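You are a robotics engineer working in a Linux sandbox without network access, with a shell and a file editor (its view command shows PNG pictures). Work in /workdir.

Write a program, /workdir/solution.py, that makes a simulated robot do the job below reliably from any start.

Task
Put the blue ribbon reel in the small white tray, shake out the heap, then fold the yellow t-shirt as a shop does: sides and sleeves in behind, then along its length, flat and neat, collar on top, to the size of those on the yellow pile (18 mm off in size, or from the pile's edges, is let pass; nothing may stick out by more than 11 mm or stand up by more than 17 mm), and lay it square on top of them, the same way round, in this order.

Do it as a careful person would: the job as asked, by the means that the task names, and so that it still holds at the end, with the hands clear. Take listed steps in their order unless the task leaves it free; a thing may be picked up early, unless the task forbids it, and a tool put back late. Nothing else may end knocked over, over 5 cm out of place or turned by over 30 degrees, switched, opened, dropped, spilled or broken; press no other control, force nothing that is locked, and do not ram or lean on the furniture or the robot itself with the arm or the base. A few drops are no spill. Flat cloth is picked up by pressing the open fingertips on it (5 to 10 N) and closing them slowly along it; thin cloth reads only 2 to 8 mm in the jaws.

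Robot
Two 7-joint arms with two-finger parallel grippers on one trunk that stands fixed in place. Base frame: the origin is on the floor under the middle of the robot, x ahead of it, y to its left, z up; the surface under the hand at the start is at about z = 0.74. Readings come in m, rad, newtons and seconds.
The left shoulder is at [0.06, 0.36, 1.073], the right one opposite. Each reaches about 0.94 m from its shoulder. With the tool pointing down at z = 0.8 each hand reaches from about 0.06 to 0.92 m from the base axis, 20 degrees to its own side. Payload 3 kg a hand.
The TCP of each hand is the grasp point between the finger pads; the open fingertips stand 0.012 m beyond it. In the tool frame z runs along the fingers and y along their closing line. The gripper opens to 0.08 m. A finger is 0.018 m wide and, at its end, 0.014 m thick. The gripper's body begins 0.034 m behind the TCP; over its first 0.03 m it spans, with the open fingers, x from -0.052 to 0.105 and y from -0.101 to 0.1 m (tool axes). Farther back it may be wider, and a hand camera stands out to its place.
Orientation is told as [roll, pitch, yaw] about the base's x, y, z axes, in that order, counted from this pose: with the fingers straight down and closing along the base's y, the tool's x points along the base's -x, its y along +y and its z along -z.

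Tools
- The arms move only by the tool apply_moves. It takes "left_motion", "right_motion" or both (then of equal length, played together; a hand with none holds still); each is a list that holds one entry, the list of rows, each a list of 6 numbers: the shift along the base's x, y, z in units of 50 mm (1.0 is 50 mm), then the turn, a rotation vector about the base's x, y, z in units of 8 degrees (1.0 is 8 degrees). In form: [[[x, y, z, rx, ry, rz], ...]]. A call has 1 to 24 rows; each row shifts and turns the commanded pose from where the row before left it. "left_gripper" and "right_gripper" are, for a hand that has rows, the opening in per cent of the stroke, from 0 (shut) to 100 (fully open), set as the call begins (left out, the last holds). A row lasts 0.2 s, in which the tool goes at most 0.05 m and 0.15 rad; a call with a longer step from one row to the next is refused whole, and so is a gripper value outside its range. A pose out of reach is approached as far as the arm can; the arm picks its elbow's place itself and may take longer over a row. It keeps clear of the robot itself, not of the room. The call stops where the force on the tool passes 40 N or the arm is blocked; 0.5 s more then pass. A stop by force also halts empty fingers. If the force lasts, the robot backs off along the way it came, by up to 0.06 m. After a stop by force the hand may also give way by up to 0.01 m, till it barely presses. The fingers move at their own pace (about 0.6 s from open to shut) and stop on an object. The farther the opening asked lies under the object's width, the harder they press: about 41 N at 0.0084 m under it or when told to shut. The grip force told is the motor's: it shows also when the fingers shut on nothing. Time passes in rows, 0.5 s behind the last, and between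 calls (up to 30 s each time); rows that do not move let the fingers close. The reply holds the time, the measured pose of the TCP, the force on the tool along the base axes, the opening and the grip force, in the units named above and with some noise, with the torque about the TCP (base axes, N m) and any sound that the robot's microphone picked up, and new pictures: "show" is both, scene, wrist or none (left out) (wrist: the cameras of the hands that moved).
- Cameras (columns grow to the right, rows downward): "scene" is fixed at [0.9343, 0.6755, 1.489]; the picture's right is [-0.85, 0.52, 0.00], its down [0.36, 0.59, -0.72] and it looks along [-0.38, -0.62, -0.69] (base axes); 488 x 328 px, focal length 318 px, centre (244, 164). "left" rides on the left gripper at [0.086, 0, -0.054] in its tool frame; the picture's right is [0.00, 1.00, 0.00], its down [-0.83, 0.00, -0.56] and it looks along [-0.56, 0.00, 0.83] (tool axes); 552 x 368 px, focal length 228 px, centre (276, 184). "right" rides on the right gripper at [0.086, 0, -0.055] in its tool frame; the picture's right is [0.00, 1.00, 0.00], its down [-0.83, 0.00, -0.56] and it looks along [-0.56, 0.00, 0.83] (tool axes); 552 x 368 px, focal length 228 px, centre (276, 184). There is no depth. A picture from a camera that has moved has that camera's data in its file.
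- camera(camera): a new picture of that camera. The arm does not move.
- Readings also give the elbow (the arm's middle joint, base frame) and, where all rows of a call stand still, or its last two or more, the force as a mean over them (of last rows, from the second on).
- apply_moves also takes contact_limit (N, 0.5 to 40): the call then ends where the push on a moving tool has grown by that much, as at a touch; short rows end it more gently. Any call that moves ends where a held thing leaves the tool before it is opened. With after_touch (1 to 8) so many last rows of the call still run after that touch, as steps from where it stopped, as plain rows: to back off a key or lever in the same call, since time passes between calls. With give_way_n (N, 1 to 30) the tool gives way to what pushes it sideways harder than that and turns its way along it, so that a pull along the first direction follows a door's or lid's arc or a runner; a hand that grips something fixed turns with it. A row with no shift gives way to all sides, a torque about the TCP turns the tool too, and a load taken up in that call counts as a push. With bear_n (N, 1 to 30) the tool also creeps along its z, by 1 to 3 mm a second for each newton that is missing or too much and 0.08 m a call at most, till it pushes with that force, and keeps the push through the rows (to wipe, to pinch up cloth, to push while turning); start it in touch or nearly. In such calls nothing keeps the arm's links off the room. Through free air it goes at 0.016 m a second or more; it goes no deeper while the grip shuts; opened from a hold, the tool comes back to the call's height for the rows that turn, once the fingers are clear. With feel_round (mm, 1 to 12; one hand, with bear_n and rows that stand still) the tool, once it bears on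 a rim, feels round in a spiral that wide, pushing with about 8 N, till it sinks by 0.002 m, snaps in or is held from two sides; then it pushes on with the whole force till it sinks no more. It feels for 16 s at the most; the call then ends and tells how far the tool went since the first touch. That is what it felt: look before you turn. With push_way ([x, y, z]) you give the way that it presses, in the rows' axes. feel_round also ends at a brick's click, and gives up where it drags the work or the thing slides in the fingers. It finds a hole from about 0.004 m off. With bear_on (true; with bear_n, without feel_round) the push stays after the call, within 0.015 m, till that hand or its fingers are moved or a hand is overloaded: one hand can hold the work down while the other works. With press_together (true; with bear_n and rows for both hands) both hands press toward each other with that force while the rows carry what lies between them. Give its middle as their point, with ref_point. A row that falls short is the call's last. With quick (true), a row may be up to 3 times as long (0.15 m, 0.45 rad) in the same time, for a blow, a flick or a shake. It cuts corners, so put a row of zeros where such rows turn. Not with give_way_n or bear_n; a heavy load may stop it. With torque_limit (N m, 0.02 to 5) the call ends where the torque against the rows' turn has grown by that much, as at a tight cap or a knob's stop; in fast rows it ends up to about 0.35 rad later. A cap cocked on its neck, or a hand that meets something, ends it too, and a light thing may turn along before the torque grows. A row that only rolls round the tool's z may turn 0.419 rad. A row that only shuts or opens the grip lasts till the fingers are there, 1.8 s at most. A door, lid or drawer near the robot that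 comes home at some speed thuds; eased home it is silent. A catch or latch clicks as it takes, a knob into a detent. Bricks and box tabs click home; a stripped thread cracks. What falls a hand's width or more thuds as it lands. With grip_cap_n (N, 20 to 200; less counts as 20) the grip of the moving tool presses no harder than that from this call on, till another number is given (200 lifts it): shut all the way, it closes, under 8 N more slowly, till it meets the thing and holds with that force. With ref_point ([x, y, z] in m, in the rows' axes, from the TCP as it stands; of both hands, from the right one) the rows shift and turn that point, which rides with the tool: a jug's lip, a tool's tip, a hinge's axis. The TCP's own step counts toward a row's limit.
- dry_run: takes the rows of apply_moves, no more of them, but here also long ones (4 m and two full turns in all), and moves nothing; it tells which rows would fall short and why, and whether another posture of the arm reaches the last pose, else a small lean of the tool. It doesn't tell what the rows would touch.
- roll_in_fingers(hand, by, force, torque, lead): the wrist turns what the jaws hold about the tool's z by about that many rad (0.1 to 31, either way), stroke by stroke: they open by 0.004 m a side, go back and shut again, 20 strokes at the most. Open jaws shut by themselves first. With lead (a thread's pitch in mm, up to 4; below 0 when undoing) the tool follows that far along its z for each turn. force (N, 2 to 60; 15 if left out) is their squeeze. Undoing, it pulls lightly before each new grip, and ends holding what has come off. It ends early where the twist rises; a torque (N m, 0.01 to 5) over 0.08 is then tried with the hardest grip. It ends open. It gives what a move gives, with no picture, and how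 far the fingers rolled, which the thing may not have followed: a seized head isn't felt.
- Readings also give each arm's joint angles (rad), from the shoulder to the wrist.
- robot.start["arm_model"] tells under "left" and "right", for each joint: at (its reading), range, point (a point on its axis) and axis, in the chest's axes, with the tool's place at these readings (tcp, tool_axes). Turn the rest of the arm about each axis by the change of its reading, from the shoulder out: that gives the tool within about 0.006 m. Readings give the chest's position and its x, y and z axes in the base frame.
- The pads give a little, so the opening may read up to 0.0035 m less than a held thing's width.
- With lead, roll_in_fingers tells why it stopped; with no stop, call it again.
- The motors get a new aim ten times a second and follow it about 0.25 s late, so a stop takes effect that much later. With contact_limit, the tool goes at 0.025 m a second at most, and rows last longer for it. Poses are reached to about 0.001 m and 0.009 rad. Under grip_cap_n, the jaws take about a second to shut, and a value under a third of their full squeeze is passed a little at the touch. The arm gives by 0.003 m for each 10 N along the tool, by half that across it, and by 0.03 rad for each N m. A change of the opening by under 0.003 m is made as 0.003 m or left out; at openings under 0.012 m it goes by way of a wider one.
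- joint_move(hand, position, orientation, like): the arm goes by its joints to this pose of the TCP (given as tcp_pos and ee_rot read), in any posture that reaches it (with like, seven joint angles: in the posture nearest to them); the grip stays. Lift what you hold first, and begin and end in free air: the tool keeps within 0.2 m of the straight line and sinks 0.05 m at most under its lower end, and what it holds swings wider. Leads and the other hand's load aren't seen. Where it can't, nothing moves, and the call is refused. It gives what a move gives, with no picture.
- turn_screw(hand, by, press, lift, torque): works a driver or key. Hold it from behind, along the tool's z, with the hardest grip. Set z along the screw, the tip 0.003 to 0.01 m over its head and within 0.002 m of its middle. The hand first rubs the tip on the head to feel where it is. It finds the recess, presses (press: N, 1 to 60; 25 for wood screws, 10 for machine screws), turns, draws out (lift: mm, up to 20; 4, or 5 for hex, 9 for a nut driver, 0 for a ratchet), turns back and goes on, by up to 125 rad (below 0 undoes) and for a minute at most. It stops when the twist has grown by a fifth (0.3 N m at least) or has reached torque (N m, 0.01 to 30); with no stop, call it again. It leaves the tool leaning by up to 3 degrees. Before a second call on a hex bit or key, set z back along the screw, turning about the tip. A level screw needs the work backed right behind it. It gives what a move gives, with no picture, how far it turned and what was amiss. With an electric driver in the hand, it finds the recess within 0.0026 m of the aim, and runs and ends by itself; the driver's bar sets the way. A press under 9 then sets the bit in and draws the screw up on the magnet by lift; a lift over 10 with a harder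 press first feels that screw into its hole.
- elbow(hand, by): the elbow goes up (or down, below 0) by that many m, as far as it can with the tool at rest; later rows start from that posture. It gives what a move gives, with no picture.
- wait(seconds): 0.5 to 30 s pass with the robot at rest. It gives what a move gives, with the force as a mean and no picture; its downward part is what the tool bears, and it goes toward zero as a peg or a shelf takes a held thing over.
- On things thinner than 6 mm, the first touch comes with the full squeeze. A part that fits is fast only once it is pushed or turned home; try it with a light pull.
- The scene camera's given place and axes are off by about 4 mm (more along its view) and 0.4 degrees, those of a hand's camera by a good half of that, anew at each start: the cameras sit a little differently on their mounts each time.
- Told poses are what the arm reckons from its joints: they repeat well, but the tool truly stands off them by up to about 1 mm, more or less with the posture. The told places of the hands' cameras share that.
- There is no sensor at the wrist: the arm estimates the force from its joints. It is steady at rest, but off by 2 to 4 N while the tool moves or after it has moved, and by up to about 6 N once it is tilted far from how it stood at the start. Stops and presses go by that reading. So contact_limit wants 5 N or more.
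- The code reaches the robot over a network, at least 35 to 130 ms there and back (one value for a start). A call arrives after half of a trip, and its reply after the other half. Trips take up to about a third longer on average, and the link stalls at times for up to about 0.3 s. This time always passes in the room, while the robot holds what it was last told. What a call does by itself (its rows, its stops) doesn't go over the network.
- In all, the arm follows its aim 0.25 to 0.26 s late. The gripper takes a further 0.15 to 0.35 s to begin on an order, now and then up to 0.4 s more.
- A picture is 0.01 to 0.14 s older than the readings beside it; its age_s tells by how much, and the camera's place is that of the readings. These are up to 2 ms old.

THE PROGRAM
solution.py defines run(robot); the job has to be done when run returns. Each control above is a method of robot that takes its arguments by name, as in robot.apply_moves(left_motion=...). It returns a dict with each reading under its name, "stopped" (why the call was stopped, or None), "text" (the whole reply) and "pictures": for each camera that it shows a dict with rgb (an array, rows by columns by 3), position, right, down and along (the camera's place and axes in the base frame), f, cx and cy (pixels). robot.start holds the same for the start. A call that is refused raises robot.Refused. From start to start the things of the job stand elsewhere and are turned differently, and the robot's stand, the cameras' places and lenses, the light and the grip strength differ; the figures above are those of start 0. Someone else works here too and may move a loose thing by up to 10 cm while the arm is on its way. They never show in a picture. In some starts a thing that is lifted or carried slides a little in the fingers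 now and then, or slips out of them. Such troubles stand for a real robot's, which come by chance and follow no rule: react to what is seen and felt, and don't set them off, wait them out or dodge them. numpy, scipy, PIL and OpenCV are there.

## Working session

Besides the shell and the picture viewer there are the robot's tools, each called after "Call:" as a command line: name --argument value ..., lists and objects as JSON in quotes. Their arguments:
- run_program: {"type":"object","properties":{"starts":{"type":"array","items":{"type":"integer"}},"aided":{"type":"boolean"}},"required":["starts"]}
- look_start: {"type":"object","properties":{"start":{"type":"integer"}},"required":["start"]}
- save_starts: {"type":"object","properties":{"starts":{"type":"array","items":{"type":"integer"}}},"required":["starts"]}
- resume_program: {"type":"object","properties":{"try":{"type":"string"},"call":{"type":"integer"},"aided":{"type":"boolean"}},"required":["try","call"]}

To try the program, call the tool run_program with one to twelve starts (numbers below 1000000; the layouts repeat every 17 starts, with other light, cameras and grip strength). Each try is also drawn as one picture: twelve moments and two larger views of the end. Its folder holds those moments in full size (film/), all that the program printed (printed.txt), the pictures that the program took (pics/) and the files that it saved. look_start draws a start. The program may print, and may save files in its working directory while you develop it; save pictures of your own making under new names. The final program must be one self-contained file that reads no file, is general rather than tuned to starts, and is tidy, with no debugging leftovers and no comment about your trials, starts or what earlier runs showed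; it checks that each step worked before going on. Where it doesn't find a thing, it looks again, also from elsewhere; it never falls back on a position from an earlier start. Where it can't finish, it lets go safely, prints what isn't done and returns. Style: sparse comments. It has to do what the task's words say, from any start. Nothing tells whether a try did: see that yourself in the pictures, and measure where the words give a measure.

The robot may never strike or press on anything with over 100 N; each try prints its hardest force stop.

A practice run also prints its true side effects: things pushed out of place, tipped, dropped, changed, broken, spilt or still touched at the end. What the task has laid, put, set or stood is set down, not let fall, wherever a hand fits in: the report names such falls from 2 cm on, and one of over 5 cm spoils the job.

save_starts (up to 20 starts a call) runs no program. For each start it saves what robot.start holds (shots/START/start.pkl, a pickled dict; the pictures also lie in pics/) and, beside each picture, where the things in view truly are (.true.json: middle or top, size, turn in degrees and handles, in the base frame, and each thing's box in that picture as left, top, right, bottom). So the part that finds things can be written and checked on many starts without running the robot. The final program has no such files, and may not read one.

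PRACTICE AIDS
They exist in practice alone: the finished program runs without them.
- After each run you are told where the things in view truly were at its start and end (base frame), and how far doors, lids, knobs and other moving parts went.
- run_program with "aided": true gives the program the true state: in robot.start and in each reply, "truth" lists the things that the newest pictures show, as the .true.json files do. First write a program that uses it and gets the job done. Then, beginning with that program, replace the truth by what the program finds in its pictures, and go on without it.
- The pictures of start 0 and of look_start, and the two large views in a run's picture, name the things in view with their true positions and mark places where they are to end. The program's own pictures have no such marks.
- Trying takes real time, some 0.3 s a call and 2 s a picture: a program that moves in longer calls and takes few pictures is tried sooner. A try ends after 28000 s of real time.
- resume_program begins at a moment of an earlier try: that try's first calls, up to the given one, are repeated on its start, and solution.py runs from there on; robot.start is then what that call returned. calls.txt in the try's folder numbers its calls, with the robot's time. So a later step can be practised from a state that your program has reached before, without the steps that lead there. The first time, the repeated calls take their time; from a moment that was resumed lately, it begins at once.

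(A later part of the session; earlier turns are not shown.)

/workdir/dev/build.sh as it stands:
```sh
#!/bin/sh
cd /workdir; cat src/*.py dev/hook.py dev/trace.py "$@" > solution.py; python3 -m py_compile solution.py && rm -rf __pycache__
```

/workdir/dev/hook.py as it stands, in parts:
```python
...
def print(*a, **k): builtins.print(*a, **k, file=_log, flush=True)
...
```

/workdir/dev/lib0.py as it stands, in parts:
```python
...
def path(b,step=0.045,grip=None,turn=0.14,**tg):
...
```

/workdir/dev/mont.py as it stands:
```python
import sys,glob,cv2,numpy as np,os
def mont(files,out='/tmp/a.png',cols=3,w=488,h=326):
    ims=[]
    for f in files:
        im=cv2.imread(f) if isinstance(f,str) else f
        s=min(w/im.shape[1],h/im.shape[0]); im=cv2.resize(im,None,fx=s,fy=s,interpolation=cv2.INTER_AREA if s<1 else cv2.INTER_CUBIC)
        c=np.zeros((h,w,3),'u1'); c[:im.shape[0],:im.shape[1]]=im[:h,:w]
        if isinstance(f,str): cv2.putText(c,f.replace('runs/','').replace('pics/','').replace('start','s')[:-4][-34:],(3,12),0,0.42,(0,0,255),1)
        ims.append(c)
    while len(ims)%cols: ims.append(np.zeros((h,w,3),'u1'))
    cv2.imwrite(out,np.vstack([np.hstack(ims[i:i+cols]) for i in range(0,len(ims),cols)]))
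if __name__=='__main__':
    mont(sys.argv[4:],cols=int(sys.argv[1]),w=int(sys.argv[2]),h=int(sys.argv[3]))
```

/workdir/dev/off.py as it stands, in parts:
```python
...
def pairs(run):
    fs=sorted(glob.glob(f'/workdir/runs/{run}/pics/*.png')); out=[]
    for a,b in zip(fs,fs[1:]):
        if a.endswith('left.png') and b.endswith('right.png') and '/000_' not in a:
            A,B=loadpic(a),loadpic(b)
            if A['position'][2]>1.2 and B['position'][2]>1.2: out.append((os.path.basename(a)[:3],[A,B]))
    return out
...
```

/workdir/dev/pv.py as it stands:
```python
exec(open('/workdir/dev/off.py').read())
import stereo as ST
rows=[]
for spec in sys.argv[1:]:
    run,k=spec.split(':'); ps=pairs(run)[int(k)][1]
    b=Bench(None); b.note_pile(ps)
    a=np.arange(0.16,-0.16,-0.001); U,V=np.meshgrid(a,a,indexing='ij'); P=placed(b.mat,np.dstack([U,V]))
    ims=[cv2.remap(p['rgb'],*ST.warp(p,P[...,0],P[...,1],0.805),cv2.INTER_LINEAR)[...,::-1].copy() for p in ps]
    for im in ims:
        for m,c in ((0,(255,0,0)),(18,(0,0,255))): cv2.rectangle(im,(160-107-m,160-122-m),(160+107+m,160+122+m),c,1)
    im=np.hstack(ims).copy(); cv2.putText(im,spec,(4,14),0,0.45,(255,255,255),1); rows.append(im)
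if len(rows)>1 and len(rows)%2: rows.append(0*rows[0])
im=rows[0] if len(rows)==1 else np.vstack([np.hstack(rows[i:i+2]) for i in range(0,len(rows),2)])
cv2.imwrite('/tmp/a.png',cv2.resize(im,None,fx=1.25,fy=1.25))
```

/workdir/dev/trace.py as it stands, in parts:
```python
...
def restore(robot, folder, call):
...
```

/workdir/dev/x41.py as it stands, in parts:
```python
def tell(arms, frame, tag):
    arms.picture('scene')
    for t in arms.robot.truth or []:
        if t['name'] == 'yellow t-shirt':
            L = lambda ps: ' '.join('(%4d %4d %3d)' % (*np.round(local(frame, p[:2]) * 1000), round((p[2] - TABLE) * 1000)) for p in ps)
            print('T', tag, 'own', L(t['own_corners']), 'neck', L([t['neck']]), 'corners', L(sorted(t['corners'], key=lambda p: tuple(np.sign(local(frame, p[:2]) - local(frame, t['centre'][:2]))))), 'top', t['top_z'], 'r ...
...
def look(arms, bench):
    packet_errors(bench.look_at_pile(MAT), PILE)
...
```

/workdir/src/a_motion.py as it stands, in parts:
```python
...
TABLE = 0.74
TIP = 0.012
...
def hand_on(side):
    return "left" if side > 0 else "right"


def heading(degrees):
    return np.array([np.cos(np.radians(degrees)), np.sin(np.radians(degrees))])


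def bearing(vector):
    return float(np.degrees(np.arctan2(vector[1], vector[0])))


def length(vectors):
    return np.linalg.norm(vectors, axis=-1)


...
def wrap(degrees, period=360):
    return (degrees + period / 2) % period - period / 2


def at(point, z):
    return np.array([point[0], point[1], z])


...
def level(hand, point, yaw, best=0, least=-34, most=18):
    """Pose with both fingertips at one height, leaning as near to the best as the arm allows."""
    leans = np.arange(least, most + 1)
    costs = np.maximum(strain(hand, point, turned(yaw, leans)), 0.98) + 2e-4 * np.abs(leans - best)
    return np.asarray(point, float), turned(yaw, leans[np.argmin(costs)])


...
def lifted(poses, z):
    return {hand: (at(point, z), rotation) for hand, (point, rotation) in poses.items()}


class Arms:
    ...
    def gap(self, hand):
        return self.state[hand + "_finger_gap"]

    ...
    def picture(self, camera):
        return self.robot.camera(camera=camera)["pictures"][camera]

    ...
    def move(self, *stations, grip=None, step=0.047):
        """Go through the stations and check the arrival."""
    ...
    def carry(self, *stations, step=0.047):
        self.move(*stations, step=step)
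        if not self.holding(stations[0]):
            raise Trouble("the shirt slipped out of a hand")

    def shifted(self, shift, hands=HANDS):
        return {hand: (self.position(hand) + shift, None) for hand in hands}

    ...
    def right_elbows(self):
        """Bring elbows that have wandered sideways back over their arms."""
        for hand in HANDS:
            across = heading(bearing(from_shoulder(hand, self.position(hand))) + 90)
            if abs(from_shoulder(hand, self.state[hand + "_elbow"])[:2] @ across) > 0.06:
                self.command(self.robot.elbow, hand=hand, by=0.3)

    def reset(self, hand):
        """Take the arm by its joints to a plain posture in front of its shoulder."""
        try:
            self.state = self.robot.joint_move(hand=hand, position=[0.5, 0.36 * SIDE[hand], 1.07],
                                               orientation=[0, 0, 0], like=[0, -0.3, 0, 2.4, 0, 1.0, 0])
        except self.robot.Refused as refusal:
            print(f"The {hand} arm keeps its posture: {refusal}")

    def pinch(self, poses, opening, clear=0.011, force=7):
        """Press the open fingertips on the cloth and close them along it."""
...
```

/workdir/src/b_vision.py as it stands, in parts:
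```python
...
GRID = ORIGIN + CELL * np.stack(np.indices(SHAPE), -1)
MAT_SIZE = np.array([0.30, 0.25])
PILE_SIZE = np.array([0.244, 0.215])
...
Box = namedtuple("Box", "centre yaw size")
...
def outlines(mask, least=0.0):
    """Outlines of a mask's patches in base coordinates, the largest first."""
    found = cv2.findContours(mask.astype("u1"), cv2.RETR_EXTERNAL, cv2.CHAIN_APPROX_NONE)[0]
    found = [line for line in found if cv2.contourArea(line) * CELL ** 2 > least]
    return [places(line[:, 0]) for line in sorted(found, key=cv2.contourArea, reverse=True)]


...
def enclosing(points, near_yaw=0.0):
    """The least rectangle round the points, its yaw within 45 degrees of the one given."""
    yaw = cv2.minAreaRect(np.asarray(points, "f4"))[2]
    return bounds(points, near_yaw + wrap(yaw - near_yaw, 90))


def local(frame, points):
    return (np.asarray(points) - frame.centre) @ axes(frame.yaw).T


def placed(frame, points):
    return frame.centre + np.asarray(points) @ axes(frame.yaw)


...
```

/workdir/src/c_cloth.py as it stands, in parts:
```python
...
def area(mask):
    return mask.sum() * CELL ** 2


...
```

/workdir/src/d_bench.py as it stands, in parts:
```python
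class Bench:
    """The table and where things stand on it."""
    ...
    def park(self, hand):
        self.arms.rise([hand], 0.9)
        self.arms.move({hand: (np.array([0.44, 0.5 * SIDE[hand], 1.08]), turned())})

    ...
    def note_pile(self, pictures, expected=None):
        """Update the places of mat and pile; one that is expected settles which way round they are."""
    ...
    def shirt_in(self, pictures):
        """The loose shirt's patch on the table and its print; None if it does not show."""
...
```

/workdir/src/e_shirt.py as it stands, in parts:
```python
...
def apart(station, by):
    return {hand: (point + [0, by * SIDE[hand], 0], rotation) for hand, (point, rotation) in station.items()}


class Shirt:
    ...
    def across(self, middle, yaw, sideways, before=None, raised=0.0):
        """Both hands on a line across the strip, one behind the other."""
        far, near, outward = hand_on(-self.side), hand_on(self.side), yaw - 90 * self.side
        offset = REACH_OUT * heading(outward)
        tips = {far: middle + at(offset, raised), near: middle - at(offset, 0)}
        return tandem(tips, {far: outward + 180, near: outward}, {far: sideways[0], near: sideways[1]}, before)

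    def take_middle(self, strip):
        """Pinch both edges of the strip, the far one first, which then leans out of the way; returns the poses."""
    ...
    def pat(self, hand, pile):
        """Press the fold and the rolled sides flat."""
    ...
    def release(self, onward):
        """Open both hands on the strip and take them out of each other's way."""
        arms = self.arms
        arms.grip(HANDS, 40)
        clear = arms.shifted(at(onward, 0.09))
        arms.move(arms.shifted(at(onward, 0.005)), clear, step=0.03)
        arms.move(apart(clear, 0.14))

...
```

View /tmp/a.png

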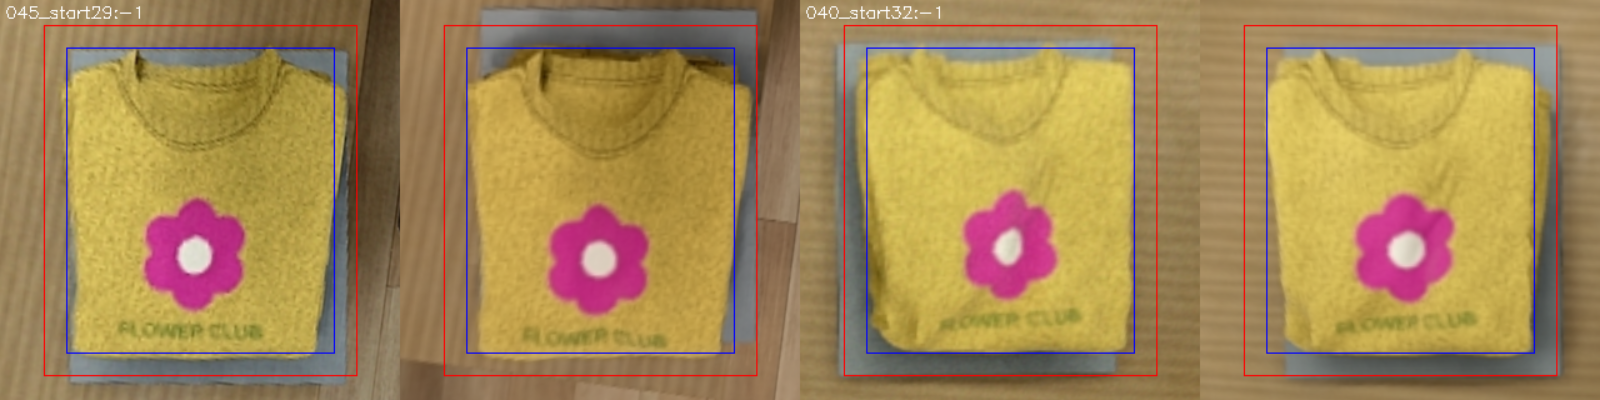

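```bash
cd /workdir; cat > dev/e46.py <<'EOF'
STRIP = Box(np.array([0.578, -0.135]), -82.2, np.array([0.492, 0.195]))
PILE = Box(np.array([0.519, 0.286]), -82.8, PILE_SIZE); MAT = PILE._replace(size=MAT_SIZE)
def trial(robot, path, log=True):
    global REACH_OUT
    arms, bench, mat, shirt = restore(robot, '045_start29', 147); self = shirt
    try:
        strip = STRIP; pile = bench.pile = PILE; bench.mat = MAT
        station = shirt.take_middle(strip)
        tell(arms, strip, 'pinched'); print('GAPS', arms.gap('left'), arms.gap('right'))
        goal = placed(pile, [0.03 - PILE_SIZE[0] / 2, 0])
        run, turn = length(goal - strip.centre), wrap(pile.yaw - strip.yaw)
        stations = [station]
        for way, height, sideways, REACH_OUT in path(run):
            part = np.clip((way - 0.05) / 0.2, 0, 1)
            point = (1 - part) * placed(strip, [-way, 0]) + part * (goal + heading(pile.yaw) * (run - way))
            stations.append(self.across(at(point, TABLE + height), strip.yaw + turn * part, [sideways] * 2, stations[-1]))
        if log:
            for i in range(1, 9, 2): arms.carry(*stations[i:i + 2], step=0.028); tell(arms, strip, i + 1)
        else: arms.carry(*stations[1:], step=0.028)
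        self.release(-0.035 * heading(pile.yaw))
        tell(arms, pile, 'laid')
        bench.park(hand_on(self.side)); self.pat(hand_on(-self.side), pile); tell(arms, pile, 'patted')
        look(arms, bench)
    except Exception: print(traceback.format_exc())
def run(robot):
    trial(robot, lambda run: ((0, 0.038, 24, 0.085), (0, 0.075, 24, 0.075), (0.05, 0.085, 24, 0.062), (0.18, 0.085, 20, 0.062), (0.32, 0.095, 16, 0.062),
                              (run - 0.13, 0.095, 16, 0.062), (run - 0.06, 0.09, 16, 0.075), (run, 0.08, 16, 0.089)))
EOF
sh dev/build.sh dev/x41.py dev/e46.py; sed -n 140,152p runs/045_start29/calls.txt | cut -c1-150; grep -n '#14[5-9]' runs/045_start29/log.txt | cut -c1-200; ls runs/045_start29/state*
```

```text
140 308.0 s camera
141 314.0 s apply_moves
142 315.4 s apply_moves
143 317.4 s apply_moves
144 319.0 s apply_moves
145 323.7 s apply_moves
146 323.8 s camera
147 323.9 s camera
148 327.4 s joint_move
149 329.0 s joint_move
150 334.2 s apply_moves
151 336.6 s apply_moves
152 338.0 s apply_moves
49:  #145 t=323.7 left_gr=100.0 right_g=100.0 l [0.521, 0.409, 1.221] [0, 10, 0] F[0.2, -0.5, -1.5] g0.0798 r [0.522, 0.09, 1.219] [0, 10, 0] F[0.5, -1.6, 2.6] g0.0801  
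53:  #148 t=327.4 joint_move {'hand': 'right', 'position': [0.5, -0.36, 1.07], 'orientation': [0, 0, 0], 'like': [0, -0.3, 0, 2.4, 0, 1.0, 0]} elbow: [0.0389, -0.36, 1.3989] / chest position: [-0.0001
54:  #149 t=329.0 joint_move {'hand': 'left', 'position': [0.5, 0.36, 1.07], 'orientation': [0, 0, 0], 'like': [0, -0.3, 0, 2.4, 0, 1.0, 0]}  / right_elbow: [0.0389, -0.36, 1.3989] / chest position: [
runs/045_start29/state115.pkl
runs/045_start29/state129.pkl
runs/045_start29/state140.pkl
runs/045_start29/state147.pkl
runs/045_start29/state175.pkl
```

Call:
resume_program --try "045_start29" --call 147 --aided true

```text
start 29: the program ran to its end; ended at 404 s after 37 calls; force stops 0; side effects: tee board was pushed out of place; picture: runs/046_start29/film.png
truly, at the start (base frame, m): blue ribbon reel middle [0.543, 0.075, 0.8], turned -71.0 degrees; small white tray top [0.768, -0.56, 0.744], turned -106.0 degrees; yellow t-shirt middle [0.654, -0.253, 0.776], its own corners (two of the hem, then the upper outer ends) [[0.581, -0.249, 0.743], [0.666, -0.231, 0.76], [0.67, -0.354, 0.741], [0.6, -0.176, 0.741]], the middle of its top edge [0.747, -0.3, 0.742], 17% lying open; folded yellow t-shirt middle [0.606, 0.095, 0.779], turned -71.0 degrees; folded yellow t-shirt middle [0.613, 0.103, 0.758], turned -72.0 degrees; grey pile mat middle [0.61, 0.097, 0.744], turned -71.0 degrees
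truly, at the end (base frame, m): blue ribbon reel middle [0.768, -0.559, 0.755], turned -125.0 degrees; small white tray top [0.769, -0.56, 0.744], turned -106.0 degrees; yellow t-shirt middle [0.519, 0.297, 0.8], its own corners (two of the hem, then the upper outer ends) [[0.585, 0.195, 0.797], [0.479, 0.176, 0.799], [0.504, 0.252, 0.796], [0.466, 0.257, 0.803]], the middle of its top edge [0.534, 0.178, 0.795], 28% lying open
```

```bash
cd /workdir; grep -v '^  #\|^= pile' runs/046_start29/log.txt | cut -c1-330; python3 dev/pv.py 045_start29:-1 046_start29:-1
```

```text
> take_middle Box([0.578, -0.135],-82.2,[0.492, 0.195]) real 202
T pinched own (-202   56  11) (-212  -57   2) ( 118  -13   3) ( 112  -48   7) neck ( 204   12   2) corners (-205  -98   9) (-201  115   9) ( 185 -102   9) ( 187  108  10) top 0.787 real 343
GAPS 0.0062 0.006
T 2 own (-188   56  11) (-200  -56   2) (  99  -17   3) (  91  -52   6) neck ( 185    7   2) corners (-193  -99   8) (-185  115   7) ( 164 -107   7) ( 174   96  16) top 0.843 real 356
T 4 own (-193   56  11) (-203  -55   2) ( -84  -20   3) ( -92  -53   8) neck (   2    1   2) corners (-197  -99  15) (-188  116   4) ( -26 -115   6) (  -9   91  14) top 0.853 real 372
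T 6 own (-248   56   1) (-267  -50   2) (-271  -16  27) (-276  -51  48) neck (-202    0   2) corners (-393  -61  85) (-390   77 106) (-224 -114  21) (-200   84  38) top 0.866 real 390
T 8 own (-327   54  56) (-322  -56  59) (-392  -21  56) (-404  -58  63) neck (-316   -1  56) corners (-516  -96  92) (-517  104  72) (-323 -107  49) (-331  112  60) top 0.85 real 412
T laid own (  98   56  56) ( 104  -53  59) (  33  -19  56) (  22  -55  63) neck ( 109    1  56) corners (-116  -87  73) (-118   98  79) ( 104 -105  49) (  93  114  60) top 0.826 real 451
T patted own (  99   54  57) ( 104  -53  59) (  32  -19  56) (  22  -56  63) neck ( 109    1  55) corners (-122  -88  63) (-120  100  55) ( 104 -105  48) (  93  115  60) top 0.818 real 485
> look_at_pile Box([0.519, 0.286],-82.8,[0.3, 0.25]) real 485
TRUE  yellow t-shirt {'own_corners': [[0.585, 0.195, 0.797], [0.479, 0.176, 0.799], [0.504, 0.252, 0.796], [0.466, 0.257, 0.803]], 'neck': [0.534, 0.178, 0.795], 'lies_open': 0.28, 'top_z': 0.818, 'centre': [0.519, 0.297, 0.8], 'corners': [[0.416, 0.396, 0.803], [0.428, 0.17, 0.788], [0.645, 0.208, 0.8], [0.603, 0.418, 0.795]]} 
= packet_errors (0.005,0.008,0.007)
```

View /tmp/a.png

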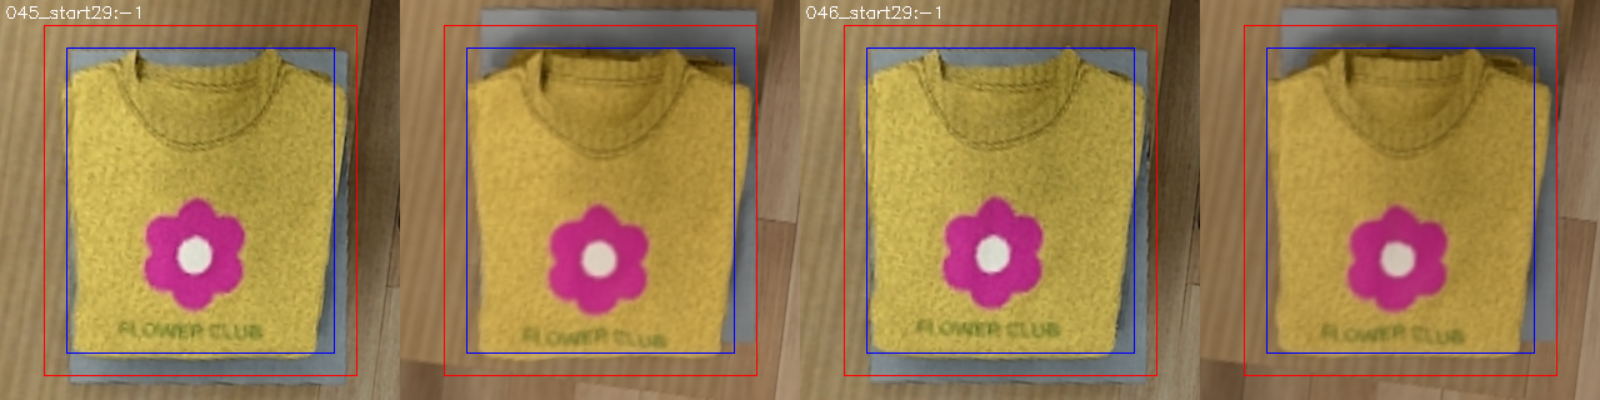

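```bash
cd /workdir; grep -H 'PROFILE' runs/04[1-5]*/log.txt | cut -c1-260; cat dev/e44.py; grep -H '^T \|GAPS' runs/04[1-4]*/log.txt | cut -c1-260; grep -H '^TRUE.*yellow' runs/040_start32/log.txt | tail -4 | cut -c1-420; grep 'find_strip\|edge_line' runs/040_start32/log.txt
```

```text
runs/045_start29/log.txt:PROFILE half [164, 168, 173, 177, 179, 248, 259, 159] [98, 96, 97, 100, 100, 100, 102, 104] width [262, 264, 270, 277, 279, 348, 361, 263]
runs/045_start29/log.txt:PROFILE strip [100, 100, 99, 99, 99, 99, 102, 101] [93, 94, 95, 96, 97, 97, 100, 103] width [193, 194, 194, 195, 196, 196, 202, 204]
def run(robot): fold_trial(robot, wide=0.093, h=(0.05, 0.058, 0.06, 0.085), end=0.028, log=True)
runs/042_start29/log.txt:T pinched own (-209   74  13) (-207  -59   5) ( 102   33   7) (  99  -45   6) neck ( 203    9   2) corners (-209 -109   9) (-201  121  14) ( 189 -100  12) ( 191  100  19) top 0.785 real 138
runs/042_start29/log.txt:GAPS far 0.0073 0.0070 near 0.0068 end far 0.0070 near 0.0065
runs/042_start29/log.txt:T laid own ( 109   60  57) ( 104  -88  60) (  15   23  61) (   7  -55  61) neck ( 114    0  56) corners (-120  -93  54) (-113   99  48) (  94 -126  46) ( 102  107  57) top 0.825 real 198
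runs/042_start29/log.txt:T patted own ( 110   60  60) ( 105  -88  59) (  14   23  61) (   7  -55  61) neck ( 113    0  56) corners (-120  -94  45) (-112  100  44) (  94 -127  47) ( 102  106  57) top 0.819 real 239
runs/043_start29/log.txt:T pinched own (-210   73  12) (-211  -55   4) ( 106   36   7) ( 109  -41   8) neck ( 209   19   2) corners (-214 -105   9) (-202  122  12) ( 202  -91  12) ( 191  109  19) top 0.785 real 133
runs/043_start29/log.txt:GAPS far 0.0073 0.0070 near 0.0055 end far 0.0070 near 0.0047
runs/043_start29/log.txt:T laid own ( 110   71  55) ( 117  -83  54) (  19   30  60) (  17  -49  60) neck ( 118   11  55) corners (-110  -95  74) (-109   96  72) ( 106 -119  46) ( 101  119  56) top 0.825 real 186
runs/043_start29/log.txt:T near own ( 110   73  55) ( 118  -78  55) (  18   31  60) (  17  -48  60) neck ( 117   13  54) corners (-110  -95  74) (-114   91  77) ( 107 -115  50) ( 100  121  56) top 0.825 real 219
runs/043_start29/log.txt:T far own ( 111   73  55) ( 118  -78  55) (  18   31  61) (  17  -48  60) neck ( 118   12  54) corners (-110  -95  74) (-108   97  72) ( 107 -115  50) ( 100  114  64) top 0.826 real 244
runs/043_start29/log.txt:T patted own ( 111   72  59) ( 118  -79  55) (  18   31  60) (  16  -48  60) neck ( 117   13  55) corners (-112  -95  67) (-113   99  60) ( 107 -118  48) ( 100  119  57) top 0.821 real 285
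runs/044_start29/log.txt:T pinched own (-210   73  13) (-206  -61   5) ( 105   37   7) ( 108  -40   8) neck ( 209   19   2) corners (-207 -111   8) (-203  120  15) ( 201  -89  13) ( 191  110  19) top 0.787 real 108
runs/044_start29/log.txt:T 2 own (-202   68  13) (-201  -62   6) (  92   32   7) (  96  -44   8) neck ( 202   14   2) corners (-203 -111   7) (-195  114  16) ( 192  -93  12) ( 186  105  16) top 0.814 real 118
runs/044_start29/log.txt:T 4 own (-204   70  13) (-211  -58   5) ( -89   31   8) ( -84  -44  11) neck (  20   14   2) corners (-216 -109   2) (-197  117  12) (  10  -95  10) (   5  105  15) top 0.827 real 133
runs/044_start29/log.txt:T 6 own (-272   65  11) (-249  -60   2) (-291   30  47) (-288  -47  51) neck (-199   15   2) corners (-391  -99  83) (-390  104 107) (-201  -95  12) (-207  106  18) top 0.864 real 151
runs/044_start29/log.txt:T 8 own (-321   61  63) (-317  -91  53) (-415   29  61) (-413  -50  60) neck (-309   15  57) corners (-521 -100  68) (-519  104  83) (-331 -129  45) (-325  106  51) top 0.85 real 163
runs/044_start29/log.txt:GAPS far 0.0073 0.0070 near 0.0036 end far 0.0070 near 0.0036
runs/044_start29/log.txt:T laid own ( 101   63  63) ( 103  -90  54) (   7   31  61) (   8  -46  60) neck ( 113   17  57) corners (-119  -92  71) (-110  106  65) (  89 -128  46) (  98  107  51) top 0.827 real 183
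runs/044_start29/log.txt:T patted own ( 103   64  60) ( 103  -90  54) (   7   31  61) (   8  -46  60) neck ( 112   17  54) corners (-122  -93  60) (-120  107  65) (  90 -129  46) (  98  108  51) top 0.818 real 218
runs/040_start32/log.txt:TRUE  yellow t-shirt {'own_corners': [[0.553, 0.031, 0.742], [0.439, 0.013, 0.745], [0.589, -0.357, 0.742], [0.522, -0.349, 0.752]], 'neck': [0.546, -0.445, 0.742], 'lies_open': 0.53, 'top_z': 0.772, 'centre': [0.524, -0.23, 0.749], 'corners': [[0.39, 0.011, 0.743], [0.444, -0.447, 0.75], [0.632, -0.426, 0.76], [0.596, 0.037, 0.746]]} real 1018
runs/040_start32/log.txt:TRUE  yellow t-shirt {'own_corners': [[0.556, 0.095, 0.798], [0.412, 0.1, 0.796], [0.523, 0.166, 0.798], [0.46, 0.182, 0.802]], 'neck': [0.496, 0.095, 0.796], 'lies_open': 0.29, 'top_z': 0.824, 'centre': [0.474, 0.21, 0.8], 'corners': [[0.358, 0.312, 0.801], [0.365, 0.099, 0.78], [0.595, 0.101, 0.788], [0.55, 0.327, 0.804]]} real 1256
runs/040_start32/log.txt:TRUE  yellow t-shirt {'own_corners': [[0.556, 0.095, 0.798], [0.412, 0.1, 0.796], [0.523, 0.166, 0.798], [0.46, 0.182, 0.802]], 'neck': [0.496, 0.095, 0.796], 'lies_open': 0.29, 'top_z': 0.824, 'centre': [0.474, 0.21, 0.8], 'corners': [[0.358, 0.312, 0.801], [0.365, 0.099, 0.78], [0.595, 0.101, 0.788], [0.55, 0.327, 0.804]]} real 1259
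runs/040_start32/log.txt:TRUE  yellow t-shirt {'own_corners': [[0.696, -0.084, 0.798], [0.675, -0.226, 0.796], [0.621, -0.108, 0.798], [0.599, -0.169, 0.802]], 'neck': [0.69, -0.144, 0.796], 'lies_open': 0.29, 'top_z': 0.824, 'centre': [0.573, -0.153, 0.8], 'corners': [[0.465, -0.063, 0.804], [0.458, -0.256, 0.801], [0.67, -0.273, 0.78], [0.695, -0.044, 0.789]]} real 1324
= edge_line ([0.047, -0.103],0.003)
= edge_line ([-0.031, 0.096],0.004)
= edge_line ([-0.004, -0.104],0.003)
= find_strip Box([0.516, -0.215],-84.8,[0.491, 0.2])
```

```bash
cd /workdir; cat > dev/prof.py <<'EOF'
exec(open('/workdir/dev/off.py').read())
def prof(mask, frame):
    P = local(frame, outlines(mask)[0]); out = []
    for sgn in (1, -1):
        out.append([int(round(1000 * (sgn * P[np.abs(P[:, 0] - u) < 0.006, 1]).max())) for u in np.linspace(-0.225, 0.2, 10)])
    return out, np.add(*out).tolist()
for run in sys.argv[1:]:
    for n,ps in pairs(run):
        b=Bench(None); b.near,b.left=0.2,0.7
        if not b.note_pile(ps): b.pile=Box(np.array([0.5,0.9]),0,PILE_SIZE)
        f=b.shirt_in(ps)
        if not f: continue
        mask,flower=f
        if area(flower)<0.003: continue
        line=outlines(mask)[0]
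        yaw=bearing(GRID[flower].mean(0)-GRID[mask].mean(0))
        box=enclosing(line,yaw)
        if abs(box.size[0]-0.49)<0.03 and box.size[1]<0.26: print(run,n,np.round(box.size,3),*prof(mask,box))
EOF
python3 dev/prof.py 040_start29 040_start32 039_start1 038_start1 037_start1 036_start1 035_start1 034_start5 045_start29 2>&1 | cut -c1-250; cat dev/e39.py dev/e38.py | head -60
```

```text
040_start29 168 [0.49  0.215] [[107, 102, 99, 96, 95, 94, 92, 92, 92, 93], [107, 105, 104, 100, 100, 100, 101, 102, 104, 107]] [214, 207, 203, 196, 195, 194, 193, 194, 196, 200]
040_start29 176 [0.489 0.219] [[109, 104, 101, 99, 96, 95, 93, 94, 94, 95], [108, 106, 103, 101, 100, 99, 101, 103, 105, 107]] [217, 210, 204, 200, 196, 194, 194, 197, 199, 202]
040_start32 170 [0.491 0.213] [[105, 104, 99, 98, 97, 95, 92, 93, 95, 97], [106, 105, 104, 104, 103, 104, 105, 106, 105, 104]] [211, 209, 203, 202, 200, 199, 197, 199, 200, 201]
040_start32 179 [0.493 0.212] [[105, 105, 102, 100, 100, 99, 98, 99, 102, 106], [106, 103, 101, 101, 100, 104, 105, 105, 104, 102]] [211, 208, 203, 201, 200, 203, 203, 204, 206, 208]
035_start1 211 [0.492 0.218] [[109, 106, 104, 102, 101, 101, 103, 105, 108, 107], [105, 102, 101, 102, 103, 102, 102, 104, 106, 109]] [214, 208, 205, 204, 204, 203, 205, 209, 214, 216]
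035_start1 219 [0.495 0.221] [[109, 106, 104, 102, 100, 102, 103, 106, 109, 109], [104, 102, 101, 102, 101, 101, 101, 103, 106, 110]] [213, 208, 205, 204, 201, 203, 204, 209, 215, 219]
045_start29 172 [0.492 0.206] [[101, 100, 100, 99, 98, 99, 99, 100, 102, 101], [93, 95, 94, 95, 96, 97, 96, 98, 102, 103]] [194, 195, 194, 194, 194, 196, 195, 198, 204, 204]
045_start29 180 [0.489 0.208] [[96, 95, 96, 95, 96, 97, 97, 100, 102, 103], [101, 101, 99, 100, 99, 99, 98, 102, 104, 103]] [197, 196, 195, 195, 195, 196, 195, 202, 206, 206]
def run(robot):
    arms, bench, mat, shirt = restore(robot, '035_start1', 184)
    pile = bench.pile = Box(np.array([0.476, -0.285]), 83.8, PILE_SIZE)
    mat.bring_to = lambda strip: None
    arms.reset = lambda hand: None
    stations = []
    for u, v in ((0, -1), (1, -1), (1, 1), (0, 1)):
        poses = {'left': level('left', at(placed(STRIP, [0.07 + 0.12 * u, 0.087 * v]), TABLE + 0.006 + TIP), STRIP.yaw - 90),
                 'right': level('right', at(placed(STRIP, [-0.19 + 0.12 * u, 0.087 * v]), TABLE + 0.006 + TIP), STRIP.yaw - 90)}
        if not stations: arms.move(lifted(poses, 0.9), grip=55)
        stations += [{h: (p + up * UP, r) for h, (p, r) in poses.items()} for up in (0.04, 0.04, 0, 0, 0, 0.04)]
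    arms.move(*stations)
    arms.rise(HANDS, 0.9); tell(arms, STRIP, 'patted')
    _lf = shirt.length_fold
    def lf(*a): tell(arms, STRIP, 'pinched'); return _lf(*a)
    shirt.length_fold = lf
    _pat = shirt.pat
    def pat(*a): tell(arms, pile, 'laid'); _pat(*a)
    shirt.pat = pat
    shirt.fold_onto_pile(STRIP)
    bench.views(-0.25, 0.16, 0.53); tell(arms, pile, 'end')
def run(robot):
    arms, bench, mat, shirt = restore(robot, '035_start1', 215)
    pile = bench.pile = Box(np.array([0.476, -0.285]), 83.8, PILE_SIZE)
    bench.park('left')
    def pat(u, v, force, opening=25, yaw=pile.yaw - 90):
        p = placed(pile, [u, v]); r = turned(yaw)
        arms.move({'right': (at(p, 0.88), r)}, {'right': (at(p, 0.822), r)}, grip=opening)
        for _ in range(3):
            arms.grip(['right'], None, bear_n=force)
            if arms.state['right_ft_force'][2] > force - 2: break
        arms.move({'right': (at(p, 0.87), r)})
        tell(arms, pile, 'pat')
    pat(-0.085, 0.08, 15); pat(-0.09, -0.085, 15)
    bench.views(-0.25, 0.16, 0.53); tell(arms, pile, 'end')
```

```bash
cd /workdir; cat > dev/e47.py <<'EOF'
STRIP = Box(np.array([0.578, -0.135]), -82.2, np.array([0.492, 0.195]))
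PILE = Box(np.array([0.519, 0.286]), -82.8, PILE_SIZE); MAT = PILE._replace(size=MAT_SIZE)
def trial(robot, pull=0.03, gain=0.015, shift=0.007, opening=90, log=False, reach=0.085, end=0.03, extra=0.0):
    global REACH_OUT
    arms, bench, mat, shirt = restore(robot, '045_start29', 147); self = shirt
    try:
        strip = STRIP._replace(centre=placed(STRIP, [-shift, 0])); pile = bench.pile = PILE; bench.mat = MAT
        far, near = hand_on(-self.side), hand_on(self.side)
        outward = strip.yaw - 90 * self.side
        first = {far: level(far, at(strip.centre + reach * heading(outward), TABLE + TIP), outward + 180, 10)}
        REACH_OUT = reach + gain / 2
        station = self.across(at(strip.centre + (pull - gain / 2) * heading(outward), TABLE), strip.yaw, (24, 0), raised=0.022)
        second = {near: station[near]}
        for hand in (near, far): arms.reset(hand)
        arms.move(apart(lifted(first | second, 1.0), 0.16), grip=opening)
        arms.right_elbows()
        arms.pinch(first, opening, clear=0.016); tell(arms, STRIP, 'far')
        if pull: arms.carry(arms.shifted(at(pull * heading(outward), 0.004), [far]), step=0.01); tell(arms, STRIP, 'pulled')
        arms.carry({far: station[far]}, step=0.02)
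        arms.move(apart(lifted(second, 0.9), 0.13), lifted(second, 0.87)); arms.picture(near)
        arms.pinch(second, opening, clear=0.016)
        tell(arms, STRIP, 'pinched'); print('GAPS', arms.gap('left'), arms.gap('right'))
        goal = placed(pile, [end - PILE_SIZE[0] / 2, 0])
        run, turn = length(goal - strip.centre), wrap(pile.yaw - strip.yaw)
        stations = [station]; REACH_OUT += extra
        for way, height, sideways in ((0, 0.038, 24), (0, 0.075, 24), (0.05, 0.085, 24), (0.18, 0.085, 20),
                                      (0.32, 0.095, 16), (run - 0.13, 0.095, 16), (run - 0.06, 0.09, 16), (run, 0.08, 16)):
            part = np.clip((way - 0.05) / 0.2, 0, 1)
            point = (1 - part) * placed(strip, [-way, 0]) + part * (goal + heading(pile.yaw) * (run - way))
            stations.append(self.across(at(point, TABLE + height), strip.yaw + turn * part, [sideways] * 2, stations[-1]))
        if log:
            for i in range(1, 9, 2): arms.carry(*stations[i:i + 2], step=0.028); tell(arms, STRIP, i + 1)
        else: arms.carry(*stations[1:], step=0.028)
        print('GAPS', arms.gap('left'), arms.gap('right'))
        self.release(-0.035 * heading(pile.yaw))
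        tell(arms, pile, 'laid')
        bench.park(hand_on(self.side)); self.pat(hand_on(-self.side), pile); tell(arms, pile, 'patted')
        look(arms, bench)
    except Exception: print(traceback.format_exc())
EOF
echo 'def run(robot): trial(robot)' > dev/r.py
sh dev/build.sh dev/x41.py dev/e47.py dev/r.py
```

```text
(no output)
```

Call:
resume_program --try "045_start29" --call 147 --aided true

```text
start 29: the program ran to its end; ended at 396 s after 35 calls; force stops 0; side effects: tee board was pushed out of place; picture: runs/047_start29/film.png
truly, at the start (base frame, m): blue ribbon reel middle [0.543, 0.075, 0.8], turned -71.0 degrees; small white tray top [0.768, -0.56, 0.744], turned -106.0 degrees; yellow t-shirt middle [0.654, -0.253, 0.776], its own corners (two of the hem, then the upper outer ends) [[0.581, -0.249, 0.743], [0.666, -0.231, 0.76], [0.67, -0.354, 0.741], [0.6, -0.176, 0.741]], the middle of its top edge [0.747, -0.3, 0.742], 17% lying open; folded yellow t-shirt middle [0.606, 0.095, 0.779], turned -71.0 degrees; folded yellow t-shirt middle [0.613, 0.103, 0.758], turned -72.0 degrees; grey pile mat middle [0.61, 0.097, 0.744], turned -71.0 degrees
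truly, at the end (base frame, m): blue ribbon reel middle [0.768, -0.559, 0.755], turned -125.0 degrees; small white tray top [0.769, -0.56, 0.744], turned -106.0 degrees; yellow t-shirt middle [0.52, 0.298, 0.8], its own corners (two of the hem, then the upper outer ends) [[0.589, 0.206, 0.796], [0.473, 0.187, 0.799], [0.494, 0.248, 0.796], [0.465, 0.258, 0.804]], the middle of its top edge [0.532, 0.173, 0.79], 30% lying open
```

```bash
cd /workdir; grep '^T \|GAPS\|Error\|packet' runs/047_start29/log.txt | cut -c1-330; python3 dev/pv.py 046_start29:-1 047_start29:-1
```

```text
T far own (-204   63  14) (-236  -39   2) ( 132   -5   3) ( 134  -41   8) neck ( 217   31   2) corners (-232  -83   7) (-199  125  12) ( 215  -80   8) ( 194  117  18) top 0.774 real 59
T pulled own (-200   84  15) (-233  -40   2) ( 127    1   4) ( 124  -28  11) neck ( 214   35   2) corners (-232  -72   3) (-199  144   9) ( 203  -73  15) ( 198  123  18) top 0.774 real 68
T pinched own (-197   73  11) (-210  -55   2) ( 117   -3   3) ( 105  -32   7) neck ( 200   24   2) corners (-207  -88   3) (-200  139  14) ( 177  -88  14) ( 189  118  10) top 0.79 real 141
GAPS 0.007 0.0039
GAPS 0.007 0.0039
T laid own (  87   59  55) (  92  -58  59) (  35  -30  56) (  22  -57  65) neck ( 113   -1  50) corners (-113  -95  61) (-120  104  70) (  89 -119  61) (  83  123  60) top 0.823 real 209
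T patted own (  88   59  56) (  92  -58  59) (  35  -30  56) (  21  -57  64) neck ( 114   -1  50) corners (-120  -93  63) (-124  104  62) (  88 -119  58) (  95  112  59) top 0.818 real 244
= packet_errors (0.012,0.021,0.009)
```

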